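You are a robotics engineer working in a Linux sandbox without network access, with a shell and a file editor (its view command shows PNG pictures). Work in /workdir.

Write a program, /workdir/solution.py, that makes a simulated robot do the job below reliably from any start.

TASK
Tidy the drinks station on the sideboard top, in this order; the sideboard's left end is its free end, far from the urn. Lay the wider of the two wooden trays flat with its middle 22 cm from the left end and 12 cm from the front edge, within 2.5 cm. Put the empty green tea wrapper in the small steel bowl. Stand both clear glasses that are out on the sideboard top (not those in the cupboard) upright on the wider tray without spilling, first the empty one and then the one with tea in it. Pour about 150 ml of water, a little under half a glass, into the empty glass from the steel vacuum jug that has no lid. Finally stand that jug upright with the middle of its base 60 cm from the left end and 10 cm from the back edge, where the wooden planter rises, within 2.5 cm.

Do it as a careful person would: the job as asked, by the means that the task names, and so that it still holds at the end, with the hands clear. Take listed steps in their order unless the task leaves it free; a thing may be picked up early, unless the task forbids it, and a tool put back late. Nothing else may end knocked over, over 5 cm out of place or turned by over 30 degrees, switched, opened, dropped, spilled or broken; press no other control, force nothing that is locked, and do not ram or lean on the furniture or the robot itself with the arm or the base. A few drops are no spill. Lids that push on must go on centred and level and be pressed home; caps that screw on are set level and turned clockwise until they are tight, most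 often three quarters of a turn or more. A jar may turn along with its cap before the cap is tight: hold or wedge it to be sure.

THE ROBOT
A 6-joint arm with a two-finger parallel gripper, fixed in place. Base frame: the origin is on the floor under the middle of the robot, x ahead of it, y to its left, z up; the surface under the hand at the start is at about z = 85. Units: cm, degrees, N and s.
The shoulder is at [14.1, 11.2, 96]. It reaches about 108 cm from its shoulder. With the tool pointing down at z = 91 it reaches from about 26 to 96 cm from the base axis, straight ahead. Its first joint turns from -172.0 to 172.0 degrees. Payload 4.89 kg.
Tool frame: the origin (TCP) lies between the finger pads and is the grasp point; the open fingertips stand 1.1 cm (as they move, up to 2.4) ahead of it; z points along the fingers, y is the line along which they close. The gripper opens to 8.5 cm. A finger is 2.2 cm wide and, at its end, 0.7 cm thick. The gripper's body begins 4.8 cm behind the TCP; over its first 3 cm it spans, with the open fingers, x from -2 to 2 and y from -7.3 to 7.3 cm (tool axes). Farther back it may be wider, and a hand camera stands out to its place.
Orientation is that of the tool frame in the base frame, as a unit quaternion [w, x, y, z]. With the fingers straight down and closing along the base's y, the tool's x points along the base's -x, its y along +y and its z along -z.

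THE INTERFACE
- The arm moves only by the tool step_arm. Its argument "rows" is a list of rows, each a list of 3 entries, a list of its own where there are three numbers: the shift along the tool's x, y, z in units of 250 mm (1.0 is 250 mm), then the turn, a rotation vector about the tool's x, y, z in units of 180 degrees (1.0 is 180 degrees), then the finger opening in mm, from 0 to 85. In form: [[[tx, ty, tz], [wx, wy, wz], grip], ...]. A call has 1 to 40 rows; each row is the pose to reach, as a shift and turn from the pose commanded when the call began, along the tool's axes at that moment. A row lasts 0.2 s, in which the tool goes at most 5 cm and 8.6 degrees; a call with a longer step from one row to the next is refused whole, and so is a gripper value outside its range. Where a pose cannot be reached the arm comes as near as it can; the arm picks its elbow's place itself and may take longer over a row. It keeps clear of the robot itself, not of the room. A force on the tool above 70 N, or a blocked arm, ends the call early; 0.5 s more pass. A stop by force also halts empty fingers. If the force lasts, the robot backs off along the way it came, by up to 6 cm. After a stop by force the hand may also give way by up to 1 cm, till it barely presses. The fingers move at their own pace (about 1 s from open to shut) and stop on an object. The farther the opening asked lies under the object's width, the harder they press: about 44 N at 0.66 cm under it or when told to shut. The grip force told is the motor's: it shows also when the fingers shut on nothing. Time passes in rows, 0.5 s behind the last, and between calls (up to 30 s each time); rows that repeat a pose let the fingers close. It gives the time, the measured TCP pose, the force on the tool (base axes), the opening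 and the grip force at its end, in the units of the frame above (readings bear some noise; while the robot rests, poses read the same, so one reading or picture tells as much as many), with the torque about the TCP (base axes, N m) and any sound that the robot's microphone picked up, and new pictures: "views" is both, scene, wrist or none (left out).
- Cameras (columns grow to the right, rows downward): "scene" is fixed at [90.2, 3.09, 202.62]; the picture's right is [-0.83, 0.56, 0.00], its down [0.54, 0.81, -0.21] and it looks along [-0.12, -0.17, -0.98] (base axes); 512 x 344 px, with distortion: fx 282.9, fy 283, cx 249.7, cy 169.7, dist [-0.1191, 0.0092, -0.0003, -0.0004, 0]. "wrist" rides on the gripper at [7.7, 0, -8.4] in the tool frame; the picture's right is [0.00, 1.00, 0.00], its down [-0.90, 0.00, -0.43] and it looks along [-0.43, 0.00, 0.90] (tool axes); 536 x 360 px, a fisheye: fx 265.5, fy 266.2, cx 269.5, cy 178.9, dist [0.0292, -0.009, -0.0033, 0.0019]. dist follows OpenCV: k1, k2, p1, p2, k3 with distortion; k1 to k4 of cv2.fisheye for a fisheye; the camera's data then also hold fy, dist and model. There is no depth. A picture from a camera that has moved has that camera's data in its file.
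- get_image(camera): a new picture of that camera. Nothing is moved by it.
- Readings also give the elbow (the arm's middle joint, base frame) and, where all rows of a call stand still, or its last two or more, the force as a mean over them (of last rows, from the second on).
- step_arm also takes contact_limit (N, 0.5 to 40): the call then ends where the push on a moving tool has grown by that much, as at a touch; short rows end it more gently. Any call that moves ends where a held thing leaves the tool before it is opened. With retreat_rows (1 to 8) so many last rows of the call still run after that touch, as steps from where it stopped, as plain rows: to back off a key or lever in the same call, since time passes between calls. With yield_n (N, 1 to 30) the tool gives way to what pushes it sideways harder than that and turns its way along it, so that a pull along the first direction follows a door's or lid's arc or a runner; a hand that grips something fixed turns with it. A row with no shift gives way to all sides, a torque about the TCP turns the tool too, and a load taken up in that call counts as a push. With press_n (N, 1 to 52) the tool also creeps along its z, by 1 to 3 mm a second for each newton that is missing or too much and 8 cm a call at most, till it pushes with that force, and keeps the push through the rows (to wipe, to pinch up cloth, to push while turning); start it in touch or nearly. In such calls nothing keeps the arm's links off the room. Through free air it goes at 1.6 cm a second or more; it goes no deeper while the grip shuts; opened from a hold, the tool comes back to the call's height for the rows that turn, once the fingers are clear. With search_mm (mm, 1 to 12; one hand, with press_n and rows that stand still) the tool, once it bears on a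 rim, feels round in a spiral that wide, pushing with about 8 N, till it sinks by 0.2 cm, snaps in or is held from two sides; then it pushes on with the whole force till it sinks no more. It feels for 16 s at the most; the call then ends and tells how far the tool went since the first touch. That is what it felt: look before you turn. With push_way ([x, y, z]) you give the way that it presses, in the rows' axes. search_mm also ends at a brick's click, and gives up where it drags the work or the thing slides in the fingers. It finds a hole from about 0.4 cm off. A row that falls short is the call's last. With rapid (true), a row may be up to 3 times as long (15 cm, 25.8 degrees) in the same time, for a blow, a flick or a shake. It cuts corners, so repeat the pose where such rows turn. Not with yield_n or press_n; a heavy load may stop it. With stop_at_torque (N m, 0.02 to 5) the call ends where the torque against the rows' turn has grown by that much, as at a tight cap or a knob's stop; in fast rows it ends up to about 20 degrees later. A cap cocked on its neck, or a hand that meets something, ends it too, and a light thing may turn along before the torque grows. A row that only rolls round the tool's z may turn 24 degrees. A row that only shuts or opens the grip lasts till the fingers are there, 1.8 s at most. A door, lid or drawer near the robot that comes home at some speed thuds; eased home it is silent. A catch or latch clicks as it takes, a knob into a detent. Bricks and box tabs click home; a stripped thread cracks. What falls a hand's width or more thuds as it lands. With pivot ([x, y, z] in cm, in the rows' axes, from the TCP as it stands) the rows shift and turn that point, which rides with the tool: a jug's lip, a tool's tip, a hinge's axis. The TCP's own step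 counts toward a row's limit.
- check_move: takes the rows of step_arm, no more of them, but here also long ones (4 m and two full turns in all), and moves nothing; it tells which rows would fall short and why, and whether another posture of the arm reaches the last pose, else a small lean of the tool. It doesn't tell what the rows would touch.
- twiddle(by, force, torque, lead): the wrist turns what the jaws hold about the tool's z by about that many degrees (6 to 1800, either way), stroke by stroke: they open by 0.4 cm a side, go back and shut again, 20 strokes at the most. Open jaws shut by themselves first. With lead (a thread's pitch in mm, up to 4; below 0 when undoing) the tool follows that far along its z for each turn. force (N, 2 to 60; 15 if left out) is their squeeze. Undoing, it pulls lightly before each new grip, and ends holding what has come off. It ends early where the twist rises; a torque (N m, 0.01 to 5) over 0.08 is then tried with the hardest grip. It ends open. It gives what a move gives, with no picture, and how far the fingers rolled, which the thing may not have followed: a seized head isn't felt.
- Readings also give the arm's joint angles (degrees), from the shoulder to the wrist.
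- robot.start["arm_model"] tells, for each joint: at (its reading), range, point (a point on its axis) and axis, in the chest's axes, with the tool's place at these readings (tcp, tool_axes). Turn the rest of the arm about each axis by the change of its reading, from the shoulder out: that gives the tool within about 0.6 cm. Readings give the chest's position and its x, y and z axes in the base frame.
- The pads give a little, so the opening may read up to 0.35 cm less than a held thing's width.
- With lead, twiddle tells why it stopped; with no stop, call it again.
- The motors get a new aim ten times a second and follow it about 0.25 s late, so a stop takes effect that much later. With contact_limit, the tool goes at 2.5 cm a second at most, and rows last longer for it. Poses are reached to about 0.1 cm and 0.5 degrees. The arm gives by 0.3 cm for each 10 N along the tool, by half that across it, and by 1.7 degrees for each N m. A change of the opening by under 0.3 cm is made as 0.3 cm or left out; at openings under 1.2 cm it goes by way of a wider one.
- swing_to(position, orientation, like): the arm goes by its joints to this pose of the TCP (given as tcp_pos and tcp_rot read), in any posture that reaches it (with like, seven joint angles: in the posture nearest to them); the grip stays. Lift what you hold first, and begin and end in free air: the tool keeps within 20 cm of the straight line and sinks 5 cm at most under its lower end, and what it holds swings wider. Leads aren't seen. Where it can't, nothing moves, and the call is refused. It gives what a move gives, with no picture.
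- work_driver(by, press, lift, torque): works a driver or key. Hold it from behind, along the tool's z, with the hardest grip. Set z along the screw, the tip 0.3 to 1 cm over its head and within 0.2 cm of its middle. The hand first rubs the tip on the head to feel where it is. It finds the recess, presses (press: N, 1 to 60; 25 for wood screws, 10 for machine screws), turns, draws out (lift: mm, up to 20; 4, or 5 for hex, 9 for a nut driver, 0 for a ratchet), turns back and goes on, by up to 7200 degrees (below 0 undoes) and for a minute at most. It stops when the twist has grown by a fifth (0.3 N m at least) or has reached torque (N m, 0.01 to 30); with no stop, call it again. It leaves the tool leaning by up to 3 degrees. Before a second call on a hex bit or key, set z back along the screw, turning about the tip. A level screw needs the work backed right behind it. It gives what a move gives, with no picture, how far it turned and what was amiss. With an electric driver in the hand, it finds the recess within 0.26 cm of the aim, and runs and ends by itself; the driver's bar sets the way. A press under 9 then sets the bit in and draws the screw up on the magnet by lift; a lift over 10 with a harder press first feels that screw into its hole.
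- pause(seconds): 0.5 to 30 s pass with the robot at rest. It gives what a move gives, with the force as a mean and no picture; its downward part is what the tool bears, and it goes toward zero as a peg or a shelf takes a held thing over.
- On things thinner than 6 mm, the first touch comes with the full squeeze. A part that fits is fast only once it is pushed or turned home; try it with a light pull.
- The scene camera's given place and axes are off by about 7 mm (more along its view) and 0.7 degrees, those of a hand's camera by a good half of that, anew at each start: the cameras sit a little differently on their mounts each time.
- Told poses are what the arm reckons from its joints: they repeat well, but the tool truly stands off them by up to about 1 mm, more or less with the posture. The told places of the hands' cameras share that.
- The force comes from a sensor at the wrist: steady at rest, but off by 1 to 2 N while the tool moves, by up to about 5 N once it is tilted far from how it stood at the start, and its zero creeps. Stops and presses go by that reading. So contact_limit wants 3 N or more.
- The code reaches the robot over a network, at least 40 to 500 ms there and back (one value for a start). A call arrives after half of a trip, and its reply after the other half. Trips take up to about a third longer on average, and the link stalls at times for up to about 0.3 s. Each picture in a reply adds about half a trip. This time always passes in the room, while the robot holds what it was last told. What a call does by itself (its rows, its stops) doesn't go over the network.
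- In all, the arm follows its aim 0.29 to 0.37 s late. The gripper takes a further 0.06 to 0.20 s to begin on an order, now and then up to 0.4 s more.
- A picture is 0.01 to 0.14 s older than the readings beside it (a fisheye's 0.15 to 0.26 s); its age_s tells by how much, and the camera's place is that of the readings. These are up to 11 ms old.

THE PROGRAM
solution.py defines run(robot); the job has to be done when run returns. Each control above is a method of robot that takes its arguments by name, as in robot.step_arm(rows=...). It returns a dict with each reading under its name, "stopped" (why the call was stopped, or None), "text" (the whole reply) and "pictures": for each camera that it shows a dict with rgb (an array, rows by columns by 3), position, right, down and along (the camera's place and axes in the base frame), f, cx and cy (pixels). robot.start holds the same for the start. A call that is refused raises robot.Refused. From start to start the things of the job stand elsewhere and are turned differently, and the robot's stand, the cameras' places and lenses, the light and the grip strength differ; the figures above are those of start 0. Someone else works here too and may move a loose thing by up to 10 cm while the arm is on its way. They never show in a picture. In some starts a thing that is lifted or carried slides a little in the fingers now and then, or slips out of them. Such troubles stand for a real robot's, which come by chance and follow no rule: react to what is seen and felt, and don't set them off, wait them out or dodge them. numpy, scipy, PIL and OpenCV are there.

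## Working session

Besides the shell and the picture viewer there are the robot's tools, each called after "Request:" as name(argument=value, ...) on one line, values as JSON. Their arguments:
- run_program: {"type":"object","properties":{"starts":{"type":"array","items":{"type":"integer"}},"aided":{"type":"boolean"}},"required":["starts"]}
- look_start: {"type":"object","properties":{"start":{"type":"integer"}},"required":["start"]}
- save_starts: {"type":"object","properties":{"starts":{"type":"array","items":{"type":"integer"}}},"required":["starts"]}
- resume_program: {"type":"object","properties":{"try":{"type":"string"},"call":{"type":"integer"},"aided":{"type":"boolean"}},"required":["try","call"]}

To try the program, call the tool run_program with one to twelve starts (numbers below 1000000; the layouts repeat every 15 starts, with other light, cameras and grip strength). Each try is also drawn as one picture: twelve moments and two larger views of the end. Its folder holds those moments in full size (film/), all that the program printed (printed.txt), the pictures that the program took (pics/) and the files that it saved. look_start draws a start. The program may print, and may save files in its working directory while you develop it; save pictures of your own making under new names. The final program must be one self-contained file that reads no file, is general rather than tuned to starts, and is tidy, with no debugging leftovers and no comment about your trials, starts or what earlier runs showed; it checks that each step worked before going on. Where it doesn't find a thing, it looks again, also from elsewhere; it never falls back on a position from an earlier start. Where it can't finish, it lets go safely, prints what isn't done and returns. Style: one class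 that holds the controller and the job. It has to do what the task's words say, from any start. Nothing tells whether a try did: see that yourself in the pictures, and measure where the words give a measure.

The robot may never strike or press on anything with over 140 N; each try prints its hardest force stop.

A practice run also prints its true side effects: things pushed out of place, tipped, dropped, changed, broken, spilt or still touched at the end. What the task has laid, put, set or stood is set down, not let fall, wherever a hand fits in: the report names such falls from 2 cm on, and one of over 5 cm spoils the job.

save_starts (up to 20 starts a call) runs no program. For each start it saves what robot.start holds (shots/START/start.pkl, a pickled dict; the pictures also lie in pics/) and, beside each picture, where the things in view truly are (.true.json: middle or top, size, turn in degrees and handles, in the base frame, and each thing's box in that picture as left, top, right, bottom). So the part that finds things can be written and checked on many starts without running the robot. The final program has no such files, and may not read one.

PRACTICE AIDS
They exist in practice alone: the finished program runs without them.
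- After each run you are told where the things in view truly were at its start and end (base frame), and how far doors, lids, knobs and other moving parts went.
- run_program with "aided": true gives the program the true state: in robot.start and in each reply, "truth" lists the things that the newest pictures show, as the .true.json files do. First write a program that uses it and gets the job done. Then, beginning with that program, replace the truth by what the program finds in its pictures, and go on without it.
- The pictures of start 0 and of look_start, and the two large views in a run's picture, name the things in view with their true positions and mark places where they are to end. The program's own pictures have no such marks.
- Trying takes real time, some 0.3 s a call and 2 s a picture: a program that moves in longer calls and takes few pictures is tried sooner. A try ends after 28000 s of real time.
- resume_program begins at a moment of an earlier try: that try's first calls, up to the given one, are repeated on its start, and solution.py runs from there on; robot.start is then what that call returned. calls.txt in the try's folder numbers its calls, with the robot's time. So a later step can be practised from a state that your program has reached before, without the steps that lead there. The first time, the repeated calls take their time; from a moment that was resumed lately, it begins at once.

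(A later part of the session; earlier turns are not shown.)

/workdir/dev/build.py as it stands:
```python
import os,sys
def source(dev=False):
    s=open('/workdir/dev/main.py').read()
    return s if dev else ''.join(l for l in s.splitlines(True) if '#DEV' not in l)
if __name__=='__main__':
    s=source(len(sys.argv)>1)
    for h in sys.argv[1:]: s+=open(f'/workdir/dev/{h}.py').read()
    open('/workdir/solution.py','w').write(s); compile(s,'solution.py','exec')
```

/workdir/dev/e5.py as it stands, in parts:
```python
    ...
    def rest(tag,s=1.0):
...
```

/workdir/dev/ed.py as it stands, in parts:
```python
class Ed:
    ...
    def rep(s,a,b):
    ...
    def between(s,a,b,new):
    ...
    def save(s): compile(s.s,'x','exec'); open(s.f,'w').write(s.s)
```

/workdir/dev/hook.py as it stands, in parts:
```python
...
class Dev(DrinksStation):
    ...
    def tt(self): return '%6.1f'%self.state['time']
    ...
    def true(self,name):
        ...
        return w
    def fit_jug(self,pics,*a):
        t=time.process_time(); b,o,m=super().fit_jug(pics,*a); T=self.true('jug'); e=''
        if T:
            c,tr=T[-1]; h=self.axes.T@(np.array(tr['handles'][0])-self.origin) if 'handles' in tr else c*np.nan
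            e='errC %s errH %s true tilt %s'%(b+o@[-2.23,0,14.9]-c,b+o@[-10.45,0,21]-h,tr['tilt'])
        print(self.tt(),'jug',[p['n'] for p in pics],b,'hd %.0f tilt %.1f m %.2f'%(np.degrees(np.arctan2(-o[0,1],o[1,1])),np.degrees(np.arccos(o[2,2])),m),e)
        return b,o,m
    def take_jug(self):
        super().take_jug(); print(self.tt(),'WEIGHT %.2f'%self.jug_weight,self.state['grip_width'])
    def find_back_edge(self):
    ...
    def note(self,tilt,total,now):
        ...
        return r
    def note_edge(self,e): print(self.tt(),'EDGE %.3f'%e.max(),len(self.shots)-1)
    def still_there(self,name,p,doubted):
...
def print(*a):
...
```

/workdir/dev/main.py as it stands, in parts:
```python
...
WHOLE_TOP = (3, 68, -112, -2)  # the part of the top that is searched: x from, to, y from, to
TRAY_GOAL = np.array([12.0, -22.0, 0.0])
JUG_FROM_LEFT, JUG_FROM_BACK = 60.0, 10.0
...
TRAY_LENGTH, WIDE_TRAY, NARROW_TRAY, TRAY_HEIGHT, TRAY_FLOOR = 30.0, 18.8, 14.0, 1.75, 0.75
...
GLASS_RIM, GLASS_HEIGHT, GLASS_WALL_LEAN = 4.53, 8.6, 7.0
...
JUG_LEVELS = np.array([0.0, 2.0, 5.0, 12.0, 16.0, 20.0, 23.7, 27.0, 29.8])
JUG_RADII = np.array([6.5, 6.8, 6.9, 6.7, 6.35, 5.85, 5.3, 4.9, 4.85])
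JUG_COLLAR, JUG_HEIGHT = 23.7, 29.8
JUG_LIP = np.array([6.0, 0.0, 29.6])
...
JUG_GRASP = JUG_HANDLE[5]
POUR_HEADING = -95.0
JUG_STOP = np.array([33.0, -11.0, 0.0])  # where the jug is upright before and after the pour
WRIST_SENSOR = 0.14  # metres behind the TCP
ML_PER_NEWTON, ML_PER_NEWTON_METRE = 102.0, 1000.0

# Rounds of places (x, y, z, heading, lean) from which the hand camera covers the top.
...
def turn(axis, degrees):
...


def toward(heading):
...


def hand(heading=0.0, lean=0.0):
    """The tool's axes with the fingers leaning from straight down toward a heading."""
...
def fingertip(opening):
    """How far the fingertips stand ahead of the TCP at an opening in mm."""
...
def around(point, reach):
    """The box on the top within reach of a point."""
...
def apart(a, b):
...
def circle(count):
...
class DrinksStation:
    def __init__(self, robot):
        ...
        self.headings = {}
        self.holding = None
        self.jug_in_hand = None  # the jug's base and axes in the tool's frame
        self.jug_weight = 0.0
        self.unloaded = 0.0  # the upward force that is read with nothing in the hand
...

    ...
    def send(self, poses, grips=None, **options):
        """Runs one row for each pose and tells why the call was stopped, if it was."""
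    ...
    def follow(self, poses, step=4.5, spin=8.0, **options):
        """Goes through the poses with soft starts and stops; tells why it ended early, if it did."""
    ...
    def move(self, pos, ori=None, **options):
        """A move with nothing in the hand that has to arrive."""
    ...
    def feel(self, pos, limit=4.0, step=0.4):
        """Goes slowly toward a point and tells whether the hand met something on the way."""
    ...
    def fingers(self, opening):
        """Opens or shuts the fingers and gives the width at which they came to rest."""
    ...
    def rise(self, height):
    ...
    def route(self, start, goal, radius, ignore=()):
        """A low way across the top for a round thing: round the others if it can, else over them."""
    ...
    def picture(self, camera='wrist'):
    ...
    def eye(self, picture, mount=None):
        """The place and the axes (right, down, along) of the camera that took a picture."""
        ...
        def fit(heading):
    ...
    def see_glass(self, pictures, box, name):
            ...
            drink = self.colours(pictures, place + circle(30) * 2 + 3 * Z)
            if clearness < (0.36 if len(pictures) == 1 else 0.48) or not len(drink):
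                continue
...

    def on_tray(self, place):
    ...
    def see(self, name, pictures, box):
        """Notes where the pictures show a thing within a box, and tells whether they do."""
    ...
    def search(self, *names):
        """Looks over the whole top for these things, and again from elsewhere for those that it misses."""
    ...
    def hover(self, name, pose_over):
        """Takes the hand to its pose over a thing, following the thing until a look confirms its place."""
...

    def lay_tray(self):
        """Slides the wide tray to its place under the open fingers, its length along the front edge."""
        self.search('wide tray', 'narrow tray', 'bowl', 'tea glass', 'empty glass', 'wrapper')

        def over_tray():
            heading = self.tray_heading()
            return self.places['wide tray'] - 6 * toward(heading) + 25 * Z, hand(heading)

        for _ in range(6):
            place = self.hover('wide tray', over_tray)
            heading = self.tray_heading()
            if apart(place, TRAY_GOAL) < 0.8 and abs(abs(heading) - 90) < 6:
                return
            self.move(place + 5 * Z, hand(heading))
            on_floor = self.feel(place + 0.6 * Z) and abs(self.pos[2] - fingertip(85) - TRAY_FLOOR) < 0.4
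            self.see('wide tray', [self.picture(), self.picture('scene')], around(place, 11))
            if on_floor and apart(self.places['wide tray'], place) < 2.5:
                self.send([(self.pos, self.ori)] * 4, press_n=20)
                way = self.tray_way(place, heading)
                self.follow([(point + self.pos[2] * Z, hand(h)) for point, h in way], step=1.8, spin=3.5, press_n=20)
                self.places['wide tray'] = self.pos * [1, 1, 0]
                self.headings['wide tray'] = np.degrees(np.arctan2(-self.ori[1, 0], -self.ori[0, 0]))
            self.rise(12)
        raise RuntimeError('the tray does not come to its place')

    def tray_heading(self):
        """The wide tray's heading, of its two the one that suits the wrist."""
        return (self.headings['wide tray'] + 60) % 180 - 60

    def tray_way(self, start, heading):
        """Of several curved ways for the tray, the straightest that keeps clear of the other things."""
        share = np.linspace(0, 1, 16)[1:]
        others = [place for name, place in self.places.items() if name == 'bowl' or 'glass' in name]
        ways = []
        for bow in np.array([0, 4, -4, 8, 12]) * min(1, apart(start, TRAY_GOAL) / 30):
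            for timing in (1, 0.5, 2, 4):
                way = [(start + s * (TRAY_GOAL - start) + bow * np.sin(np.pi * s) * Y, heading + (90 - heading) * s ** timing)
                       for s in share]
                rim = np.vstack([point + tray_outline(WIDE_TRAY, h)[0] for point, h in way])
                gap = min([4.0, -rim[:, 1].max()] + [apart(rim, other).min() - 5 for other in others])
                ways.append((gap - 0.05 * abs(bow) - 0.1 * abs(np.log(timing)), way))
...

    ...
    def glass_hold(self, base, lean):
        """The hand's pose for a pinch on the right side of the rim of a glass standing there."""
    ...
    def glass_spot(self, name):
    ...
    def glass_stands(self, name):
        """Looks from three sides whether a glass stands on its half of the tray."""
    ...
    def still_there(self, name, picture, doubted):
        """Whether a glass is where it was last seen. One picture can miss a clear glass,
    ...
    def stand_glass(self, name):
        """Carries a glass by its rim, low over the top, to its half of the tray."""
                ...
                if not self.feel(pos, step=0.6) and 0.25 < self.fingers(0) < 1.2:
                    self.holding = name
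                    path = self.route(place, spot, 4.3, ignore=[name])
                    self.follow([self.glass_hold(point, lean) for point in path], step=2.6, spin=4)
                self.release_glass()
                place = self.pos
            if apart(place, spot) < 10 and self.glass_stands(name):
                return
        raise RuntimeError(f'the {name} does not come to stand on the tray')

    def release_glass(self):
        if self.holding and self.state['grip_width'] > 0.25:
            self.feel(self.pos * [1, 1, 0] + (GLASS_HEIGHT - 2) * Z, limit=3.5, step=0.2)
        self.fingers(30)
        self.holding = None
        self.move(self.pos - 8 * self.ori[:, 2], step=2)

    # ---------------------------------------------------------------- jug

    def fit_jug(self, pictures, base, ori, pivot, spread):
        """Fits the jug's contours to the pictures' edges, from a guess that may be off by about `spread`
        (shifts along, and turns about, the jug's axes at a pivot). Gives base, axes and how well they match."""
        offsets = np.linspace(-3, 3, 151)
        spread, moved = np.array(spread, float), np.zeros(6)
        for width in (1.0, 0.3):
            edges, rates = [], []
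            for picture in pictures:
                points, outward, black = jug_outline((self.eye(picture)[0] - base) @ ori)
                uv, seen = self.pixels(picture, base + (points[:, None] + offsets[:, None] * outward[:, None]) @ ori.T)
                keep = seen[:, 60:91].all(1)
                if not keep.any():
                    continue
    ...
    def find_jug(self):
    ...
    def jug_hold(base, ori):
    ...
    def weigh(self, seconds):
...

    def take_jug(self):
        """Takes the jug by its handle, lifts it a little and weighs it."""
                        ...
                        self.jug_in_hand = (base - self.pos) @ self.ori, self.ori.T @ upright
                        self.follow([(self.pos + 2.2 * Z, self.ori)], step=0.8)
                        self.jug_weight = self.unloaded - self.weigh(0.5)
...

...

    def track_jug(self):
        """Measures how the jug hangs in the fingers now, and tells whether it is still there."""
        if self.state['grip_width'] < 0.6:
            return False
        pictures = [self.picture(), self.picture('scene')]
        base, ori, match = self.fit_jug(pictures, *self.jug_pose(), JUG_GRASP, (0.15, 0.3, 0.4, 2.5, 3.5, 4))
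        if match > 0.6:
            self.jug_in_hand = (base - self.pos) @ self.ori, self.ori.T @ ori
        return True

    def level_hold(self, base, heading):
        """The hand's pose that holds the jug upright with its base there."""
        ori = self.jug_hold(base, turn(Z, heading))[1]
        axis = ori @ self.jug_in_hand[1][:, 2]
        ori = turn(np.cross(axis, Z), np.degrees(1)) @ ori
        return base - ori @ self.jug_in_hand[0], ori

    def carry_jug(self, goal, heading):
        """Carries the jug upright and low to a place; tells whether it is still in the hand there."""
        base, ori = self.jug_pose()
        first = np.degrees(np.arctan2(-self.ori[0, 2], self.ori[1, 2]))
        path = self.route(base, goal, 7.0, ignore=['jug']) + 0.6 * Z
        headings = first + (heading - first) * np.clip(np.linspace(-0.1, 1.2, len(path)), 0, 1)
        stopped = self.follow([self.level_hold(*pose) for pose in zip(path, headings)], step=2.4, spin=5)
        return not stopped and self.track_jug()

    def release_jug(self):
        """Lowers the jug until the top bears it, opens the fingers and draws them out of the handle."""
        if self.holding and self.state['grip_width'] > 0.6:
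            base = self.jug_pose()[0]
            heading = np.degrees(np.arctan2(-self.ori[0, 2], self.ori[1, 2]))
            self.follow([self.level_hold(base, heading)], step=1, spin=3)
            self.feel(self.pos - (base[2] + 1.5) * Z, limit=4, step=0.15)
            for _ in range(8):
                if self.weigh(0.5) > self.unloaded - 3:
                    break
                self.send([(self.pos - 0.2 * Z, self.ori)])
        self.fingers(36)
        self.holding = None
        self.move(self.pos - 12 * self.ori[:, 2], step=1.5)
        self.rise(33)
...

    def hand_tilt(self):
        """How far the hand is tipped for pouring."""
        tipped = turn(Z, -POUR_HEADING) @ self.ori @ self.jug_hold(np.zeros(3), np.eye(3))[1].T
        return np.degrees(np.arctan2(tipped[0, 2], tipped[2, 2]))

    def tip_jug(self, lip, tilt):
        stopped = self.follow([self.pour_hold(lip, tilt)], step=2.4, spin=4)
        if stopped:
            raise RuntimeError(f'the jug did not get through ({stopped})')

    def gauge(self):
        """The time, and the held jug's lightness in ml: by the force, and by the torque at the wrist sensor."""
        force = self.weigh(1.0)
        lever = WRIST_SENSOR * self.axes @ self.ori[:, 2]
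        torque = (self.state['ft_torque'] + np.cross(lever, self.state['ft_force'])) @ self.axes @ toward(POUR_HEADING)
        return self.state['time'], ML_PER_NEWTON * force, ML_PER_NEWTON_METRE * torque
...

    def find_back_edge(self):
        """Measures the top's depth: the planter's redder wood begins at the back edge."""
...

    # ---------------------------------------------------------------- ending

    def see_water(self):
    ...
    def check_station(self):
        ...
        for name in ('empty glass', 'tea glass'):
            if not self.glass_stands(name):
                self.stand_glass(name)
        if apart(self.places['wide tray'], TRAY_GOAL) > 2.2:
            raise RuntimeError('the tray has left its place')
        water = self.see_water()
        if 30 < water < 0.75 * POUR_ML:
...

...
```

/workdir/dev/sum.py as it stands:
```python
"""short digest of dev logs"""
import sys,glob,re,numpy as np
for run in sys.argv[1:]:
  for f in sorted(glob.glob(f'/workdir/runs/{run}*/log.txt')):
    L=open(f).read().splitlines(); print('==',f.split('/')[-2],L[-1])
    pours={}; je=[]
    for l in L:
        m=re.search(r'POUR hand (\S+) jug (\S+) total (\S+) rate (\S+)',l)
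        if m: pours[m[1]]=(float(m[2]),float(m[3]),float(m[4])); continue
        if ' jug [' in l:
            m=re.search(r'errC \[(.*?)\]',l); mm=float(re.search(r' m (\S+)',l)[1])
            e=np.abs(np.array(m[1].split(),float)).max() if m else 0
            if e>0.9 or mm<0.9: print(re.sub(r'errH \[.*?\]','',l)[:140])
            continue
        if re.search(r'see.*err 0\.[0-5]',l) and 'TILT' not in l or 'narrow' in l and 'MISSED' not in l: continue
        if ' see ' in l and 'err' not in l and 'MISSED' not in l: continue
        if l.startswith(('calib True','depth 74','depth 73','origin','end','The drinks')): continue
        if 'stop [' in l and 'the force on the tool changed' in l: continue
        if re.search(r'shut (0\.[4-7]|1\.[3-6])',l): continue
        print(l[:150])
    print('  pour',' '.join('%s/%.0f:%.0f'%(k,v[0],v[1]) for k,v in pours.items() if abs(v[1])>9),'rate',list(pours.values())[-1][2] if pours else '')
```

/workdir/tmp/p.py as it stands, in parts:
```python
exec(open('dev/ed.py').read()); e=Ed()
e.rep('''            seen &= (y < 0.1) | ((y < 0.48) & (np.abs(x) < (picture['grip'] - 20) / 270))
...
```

```bash
cd /workdir && cp dev/main.py dev/main_v1.py && cat dev/ed.py && python - <<'E'
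exec(open('dev/ed.py').read()); e=Ed()
e.rep("""WRIST_SENSOR = 0.14  # metres behind the TCP
ML_PER_NEWTON, ML_PER_NEWTON_METRE = 102.0, 1000.0
""","""WEIGHING_TILT = 55.0
ML_PER_NEWTON = 102.0
POUR_SLACK = 10.0  # ml too few for another portion
""")
e.rep("""        self.holding = None
        self.jug_in_hand""","""        self.holding = None
        self.tray_laden = False
        self.jug_in_hand""")
e.rep("clearness < (0.36 if len(pictures) == 1 else 0.48)","clearness < (0.48 if box == WHOLE_TOP else 0.36)")
e.between("    def lay_tray(self):","    def tray_heading(self):",'''    def lay_tray(self):
        self.search('wide tray', 'narrow tray', 'bowl', 'tea glass', 'empty glass', 'wrapper')
        self.slide_tray()

    def tray_hold(self, place, heading):
        """The hand's pose with the fingertips on the tray's floor: in its middle, or behind its glasses."""
        offset, ori = (6.3, hand(heading - 90, -20)) if self.tray_laden else (0.0, hand(heading))
        tips = place + offset * toward(heading - 90) + (TRAY_FLOOR + 1.1 * abs(ori[2, 0])) * Z
        return tips - fingertip(self.grip) * ori[:, 2], ori

    def slide_tray(self):
        """Slides the wide tray to its place under the fingertips, its length along the front edge."""
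        def over_tray():
            heading = self.tray_heading()
            return self.places['wide tray'] - 6 * toward(heading) + 25 * Z, hand(heading)

        for _ in range(10):
            self.fingers(85)
            place = self.hover('wide tray', over_tray)
            heading = self.tray_heading()
            if apart(place, TRAY_GOAL) < 1.0 and abs(heading - 90) < 12:
                return
            if self.tray_laden:
                self.fingers(24)
            pos, ori = self.tray_hold(place, heading)
            self.move(pos - 16 * ori[:, 2], ori)
            self.move(pos - 3 * ori[:, 2])
            on_floor = self.feel(pos - 1.2 * Z) and abs(self.pos[2] - pos[2]) < 0.45
            self.see('wide tray', [self.picture(), self.picture('scene')], around(place, 11))
            if on_floor and apart(self.places['wide tray'], place) < 2.5:
                press = dict(press_n=20, push_way=(-ori[2]).tolist())
                self.send([(self.pos, self.ori)] * 4, **press)
                sunk = (self.pos[2] - pos[2]) * Z
                way = [self.tray_hold(point + sunk, h) for point, h in self.tray_way(place, heading)]
                self.follow(way, step=1.8, spin=3.5, **press)
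                self.places['wide tray'] = place + (self.pos - pos) * [1, 1, 0]
                self.headings['wide tray'] = heading + Rotation.from_matrix(self.ori @ ori.T).as_rotvec(degrees=True)[2]
            self.move(self.pos - 14 * self.ori[:, 2])
        raise RuntimeError('the tray does not come to its place')

''')
e.rep("""others = [place for name, place in self.places.items() if name == 'bowl' or 'glass' in name]
        ways""","""others = [place for name, place in self.places.items()
                  if name == 'bowl' or 'glass' in name and not self.on_tray(place)]
        ways""")
e.rep("""                    self.holding = name
                    path = self.route(place, spot, 4.3, ignore=[name])
                    self.follow([self.glass_hold(point, lean) for point in path], step=2.6, spin=4)
                self.release_glass()
                place = self.pos
            if apart(place, spot) < 10 and self.glass_stands(name):
                return
        raise RuntimeError(f'the {name} does not come to stand on the tray')
""","""                    self.holding = name
                    self.carry_glass(place, lean)
                self.release_glass()
                place = self.pos
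            if apart(place, self.glass_spot(name)) < 10 and self.glass_stands(name):
                self.tray_laden = True
                return
        raise RuntimeError(f'the {name} does not come to stand on the tray')

    def carry_glass(self, place, lean):
        \"\"\"Carries the held glass over its spot, and on from there if the tray turns out to lie elsewhere.\"\"\"
        for _ in range(3):
            path = self.route(place, self.glass_spot(self.holding), 4.3, ignore=[self.holding])
            if self.follow([self.glass_hold(point, lean) for point in path], step=2.6, spin=4):
                return
            place = path[-1]
            self.see('wide tray', [self.picture(), self.picture('scene')], around(self.places['wide tray'], 12))
            if apart(place, self.glass_spot(self.holding)) < 1.2:
                return

    def check_glass(self, name):
        \"\"\"Makes sure that a glass stands on the tray, and the tray at its place.\"\"\"
        for _ in range(3):
            if not self.glass_stands(name):
                self.stand_glass(name)
            if apart(self.places['wide tray'], TRAY_GOAL) < 1.7:
                return
            self.slide_tray()
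        raise RuntimeError('the tray does not stay at its place')
""")
e.rep("self.follow([(self.pos + 2.2 * Z, self.ori)], step=0.8)","self.follow([(self.pos + 4.5 * Z, self.ori)], step=0.8)")
e.between("    def track_jug(self):","    def find_back_edge(self):",'''    def track_jug(self):
        """Measures how the jug hangs in the fingers now, and tells whether it is still there."""
        if self.state['grip_width'] < 0.6:
            return False
        pictures = [self.picture(), self.picture('scene')]
        base, ori = self.jug_pose()
        guesses = [ori @ turn(Y, sag) for sag in (0, -7, 7)]
        fits = [self.fit_jug(pictures, base + (ori - guess) @ JUG_GRASP, guess, JUG_GRASP, (0.15, 0.3, 0.4, 2.5, 3.5, 4))
                for guess in guesses]
        base, ori, match = max(fits, key=lambda fit: fit[2])
        if match > 0.7:
            self.jug_in_hand = (base - self.pos) @ self.ori, self.ori.T @ ori
        return True

    def bears_jug(self):
        return self.holding == 'jug' and self.weigh(0.5) < self.unloaded - 3

    def hold_heading(self):
        """The heading of the spout that goes with the hand's."""
        return np.degrees(np.arctan2(-self.ori[0, 2], self.ori[1, 2]))

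    def carry_hold(self, base, heading, level=False):
        """The hand's pose that has the jug's base there: as the jug hangs, or leaned back to bring it upright."""
        ori = self.jug_hold(base, turn(Z, heading))[1]
        axis = ori @ self.jug_in_hand[1][:, 2]
        if level:
            ori = turn(np.cross(axis, Z), np.degrees(1)) @ ori
        else:
            base = base + JUG_RADII[0] * np.hypot(*axis[:2]) * Z
        return base - ori @ self.jug_in_hand[0], ori

    def bring_jug(self, goal, heading):
        """Carries the jug low to a place. If its weight leaves the hand on the way, it is taken anew."""
        for _ in range(5):
            if not self.holding:
                self.take_jug()
            path = self.route(self.jug_pose()[0], goal, 7.0, ignore=['jug']) + 0.7 * Z
            headings = np.interp(np.linspace(-0.1, 1.2, len(path)), [0, 1], [self.hold_heading(), heading])
            poses = [self.carry_hold(*pose) for pose in zip(path, headings)]
            if not self.follow(poses, step=1.0, spin=3, contact_limit=6) and self.bears_jug() and self.track_jug():
                return
            self.release_jug()
        raise RuntimeError('the jug does not stay in the fingers')

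    def release_jug(self):
        """Lowers the jug until the top bears it, opens the fingers and draws them out of the handle."""
        if self.bears_jug():
            base = self.jug_pose()[0]
            self.follow([self.carry_hold(base, self.hold_heading(), level=True)], step=1, spin=3, contact_limit=6)
            self.feel(self.pos - (base[2] + 1.5) * Z, limit=4, step=0.15)
        for _ in range(10):
            if not self.bears_jug():
                break
            self.send([(self.pos - 0.2 * Z, self.ori)])
        self.fingers(36)
        self.holding = None
        self.move(self.pos - 12 * self.ori[:, 2], step=1.5)
        self.rise(34)
        self.move([min(self.pos[0], 42), min(self.pos[1], -12), 34])

    def stand_jug(self):
        """Stands the jug at its place before the planter and checks it there."""
        goal = np.array([self.depth - JUG_FROM_BACK, -JUG_FROM_LEFT, 0])
        for _ in range(4):
            self.bring_jug(goal + [-3, 10, 0], -90)
            for offset in ([-3, 10, 3.2], [0, 0, 2.2], [0, 0, 1.4]):
                pose = self.carry_hold(goal + offset, -90, level=True)
                if self.follow([pose], step=1.0, spin=3, contact_limit=6) or not self.track_jug():
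                    break
            self.release_jug()
            self.find_jug()
            if apart(self.places['jug'], goal) < 1.6:
                return
        raise RuntimeError('the jug does not come to stand at its place')

''')
e.rep('''    # ---------------------------------------------------------------- ending
''','''    # ---------------------------------------------------------------- pouring

    def pour_water(self, amount):
        """Brings the jug's lip over the empty glass from the free end, pours, and rights the jug again."""
        if self.depth is None:
            self.find_back_edge()
        doubted = None
        for _ in range(5):
            self.check_glass('empty glass')
            self.bring_jug(JUG_STOP, POUR_HEADING)
            way = self.tipping_way()
            try:
                if not self.follow(way, step=1.0, spin=3, contact_limit=7):
                    amount -= self.dose(amount, doubted)
                    doubted = self.places['empty glass']
            finally:
                nearest = np.argmin([np.linalg.norm(pos - self.pos) for pos, _ in way])
                self.follow(way[nearest::-1], step=2.4, spin=4)
            if amount < POUR_SLACK:
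                return
            self.stand_jug()
        raise RuntimeError('the glass does not get its water')

    def pour_hold(self, lip, tilt):
        """The hand's pose that has the jug's lip over a point, as low as the tray and the glasses allow."""
        ori = self.jug_hold(lip, turn(Z, POUR_HEADING) @ turn(Y, tilt))[1]
        base, axes = self.jug_pose(np.zeros(3), ori)
        pos = (lip - base - axes @ JUG_LIP) * [1, 1, 0]
        levels = np.linspace(0, JUG_HEIGHT, 31)
        rings = [circle(24) * np.interp(level, JUG_LEVELS, JUG_RADII) + level * Z for level in levels]
        skin = pos + base + np.vstack(rings + [JUG_LIP]) @ axes.T
        ground = np.full(len(skin), TRAY_HEIGHT)
        for name in ('empty glass', 'tea glass'):
            ground[apart(skin, self.places[name]) < GLASS_RIM + 1.2] = GLASS_HEIGHT + TRAY_FLOOR
        return pos + ((ground - skin[:, 2]).max() + 1.5) * Z, ori

    def tipping_way(self):
        """The hand's poses that tip the jug over its stop, and then swing its lip toward the glass."""
        base, ori = self.jug_pose()
        lip, ahead = base + ori @ JUG_LIP, toward(POUR_HEADING)
        lips = [lip, lip + 9 * ahead, self.places['empty glass'] - 4 * ahead]
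        tilts = [0, 20, 45]
        return [self.pour_hold(np.array([np.interp(tilt, tilts, column) for column in np.transpose(lips)]), tilt)
                for tilt in np.linspace(0, 45, 10)]

    def tip_jug(self, tilt):
        """Tilts the jug with its lip a little short of the glass's middle."""
        lip = self.places['empty glass'] - 2 * toward(POUR_HEADING)
        target = self.pour_hold(lip, tilt)[1]
        ahead = (Rotation.from_matrix(target @ self.ori.T).as_rotvec(degrees=True) @ toward(POUR_HEADING + 90))
        tilts = np.linspace(tilt - ahead, tilt, int(abs(ahead) / 8) + 2)[1:]
        stopped = self.follow([self.pour_hold(lip, between) for between in tilts], step=2.4, spin=4)
        if stopped:
            raise RuntimeError(f'the jug did not get through ({stopped})')

    def heft(self):
        """The held jug's lightness in ml. The sensor's zero differs after every move, so it is a mean over many."""
        forces = []
        for rock in (2, 0) * 8:
            self.tip_jug(WEIGHING_TILT + rock)
            forces.append(self.weigh(0.5))
        return ML_PER_NEWTON * np.mean(forces)

    def dose(self, amount, doubted):
        """Pours in portions while the glass is in its place, weighs the jug between them, and gives the ml poured."""
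        if not self.track_jug():
            return 0.0
        full, poured = self.heft(), 0.0
        tilt = max(WEIGHING_TILT, 105 - 2 * self.jug_weight)  # well short of where the water reaches the lip
        for share in (0.7, 0.9, 0.9, 0.9):
            if not (self.track_jug() and self.still_there('empty glass', self.picture('scene'), doubted)):
                break
            tilt = self.run_water(tilt, share * (amount - poured)) - 2
            poured = self.heft() - full
            self.note_heft(poured)  #DEV
            if poured > amount - POUR_SLACK:
                break
        return poured

    def run_water(self, tilt, portion):
        """Tips the jug on from a tilt, step by step, until about a portion has run out; gives the last tilt.

        The loss of weight is exact within a rest. The flow during a move is taken from the rates before and after."""
        self.tip_jug(tilt)
        self.track_jug()
        poured, rate = 0.0, 0.0
        while tilt < 120:
            rested = self.state['time']
            tilt += np.clip((portion - poured) / 75, 0.5, 1.4)
            self.tip_jug(tilt)
            times, forces, tracked = [], [], False
            while True:
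                forces.append(self.weigh(1.0))
                times.append(self.state['time'])
                if len(times) < 2:
                    continue
                loss = ML_PER_NEWTON * (np.array(forces) - forces[0])
                first, now = (max(0, np.polyfit(times[part], loss[part], 1)[0]) for part in (np.s_[:3], np.s_[-3:]))
                total = poured + (times[0] - rested) * (0.43 * rate + 0.75 * first) + loss[-1]
                self.note(tilt, total, now)  #DEV
                if total + 1.6 * now > portion and (poured or loss[-1] > 5):
                    return tilt
                if now < 5:
                    if tracked:
                        break
                    if not self.track_jug():
                        raise RuntimeError('the jug has slipped out of the fingers')
                    tracked = True
            if poured or loss[-1] > 6:
                poured, rate = total, now
        raise RuntimeError('the jug gives too little water')

    # ---------------------------------------------------------------- ending
''')
e.rep("""            if not self.glass_stands(name):
                self.stand_glass(name)
        if apart(self.places['wide tray'], TRAY_GOAL) > 2.2:
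            raise RuntimeError('the tray has left its place')
""","""            self.check_glass(name)
""")
e.save()
s=open('dev/hook.py').read()
s=s.replace("    def note_edge(","""    def hand_tilt(self):
        tipped = turn(Z, -POUR_HEADING) @ self.ori @ self.jug_hold(np.zeros(3), np.eye(3))[1].T
        return np.degrees(np.arctan2(tipped[0, 2], tipped[2, 2]))
    def note_heft(self,p): print(self.tt(),'HEFT %.1f'%p)
    def track_jug(self):
        self.quiet=True; r=super().track_jug(); self.quiet=False
        if r: self.report('TRACK',*self.jug_pose(),max(self.ms[-3:]))
        else: print(self.tt(),'TRACK LOST')
        return r
    def see_jug(self,p,place,*h):
        self.quiet=True; r=super().see_jug(p,place,*h); self.quiet=False
        if r: self.report('SEEJUG',self.places['jug'],turn(Z,self.headings['jug']),max(self.ms[-len(h):]))
        else: print(self.tt(),'SEEJUG MISSED',max(self.ms[-len(h):]))
        return r
    def note_edge(""")
a=s.index("    def fit_jug("); b=s.index("    def take_jug(")
s=s[:a]+'''    ms=[]
    def fit_jug(self,pics,*a):
        r=super().fit_jug(pics,*a); self.ms.append(r[2]); return r
    def report(self,tag,b,o,m):
        T=self.true('jug'); e=''
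        if T:
            c,tr=T[-1]; e='errC %s true tilt %s low %.1f'%(b+o@[-2.23,0,14.9]-c,tr['tilt'],c[2]-8.73*np.sin(np.radians(tr['tilt']))-14.9*np.cos(np.radians(tr['tilt'])))
        print(self.tt(),tag,len(self.shots)-1,b,'hd %.0f tilt %.1f m %.2f w %.2f'%(np.degrees(np.arctan2(-o[0,1],o[1,1])),np.degrees(np.arccos(o[2,2])),m,self.state['grip_width']),e)
'''+s[b:]
open('dev/hook.py','w').write(s)
open('dev/sum.py','w').write('''"""short digest of dev logs"""
import sys,glob,re,numpy as np
for run in sys.argv[1:]:
  for f in sorted(glob.glob(f'/workdir/runs/{run}*/log.txt')):
    L=open(f).read().splitlines(); print('==',f.split('/')[-2],L[-1])
    pour=[]; last=''; low=[]; tray=0
    for l in L:
        m=re.search(r'POUR hand (\\S+) jug (\\S+) total (\\S+) rate (\\S+)',l)
        if m: last='%s/%.0f:%.0f+%.0f/s'%(m[1],float(m[2]),float(m[3]),float(m[4])); continue
        if 'HEFT' in l: pour.append(last+' => '+l.split()[-1]); continue
        if 'WEIGHT' in l: pour.append('W'+l.split()[2]); continue
        if 'EDGE' in l: continue
        if l.startswith('The glass holds'): pour.append('SEEN '+l.split()[4]); continue
        if ('TRACK' in l or 'SEEJUG' in l) and ' m ' in l:
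            m=re.search(r'errC \\[(.*?)\\]',l); mm=float(re.search(r' m (\\S+)',l)[1]); t=float(re.search(r'tilt (\\S+)',l)[1])
            e=np.abs(np.array(m[1].split(),float)).max() if m else 0
            if m and 'TRACK' in l and t<30: low.append(l.split()[-1])
            if e>1.0 or mm<0.9: print(l[:140])
            continue
        if re.search(r'see.*err 0\\.[0-6]',l) and 'TILT' not in l or 'narrow' in l and 'MISSED' not in l: continue
        if ' see ' in l and 'err' not in l and 'MISSED' not in l: continue
        if l.startswith(('calib True','depth 74','depth 73','origin','end','The drinks')): continue
        if 'stop [' in l and 'the force on the tool changed' in l and not re.search(r' w [12]\\.',l): continue
        if 'left the tool' in l and ' w 8.' in l: continue
        if re.search(r'shut (0\\.[4-7]|1\\.[3-6])',l): continue
        print(l[:105])
    print('  ',' | '.join(pour),'low',' '.join(low))
''')
E
python dev/build.py hook && grep -n "level_hold\|carry_jug\|swing_jug\|hand_tilt\|gauge" dev/main.py
```

```text
class Ed:
    def __init__(s,f='/workdir/dev/main.py'): s.f=f; s.s=open(f).read()
    def rep(s,a,b):
        assert s.s.count(a)==1,(s.s.count(a),a); s.s=s.s.replace(a,b)
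    def between(s,a,b,new):
        assert s.s.count(a)==1,(s.s.count(a),a); i=s.s.index(a); j=s.s.index(b,i+1); s.s=s.s[:i]+new+s.s[j:]
    def save(s): compile(s.s,'x','exec'); open(s.f,'w').write(s.s)
```

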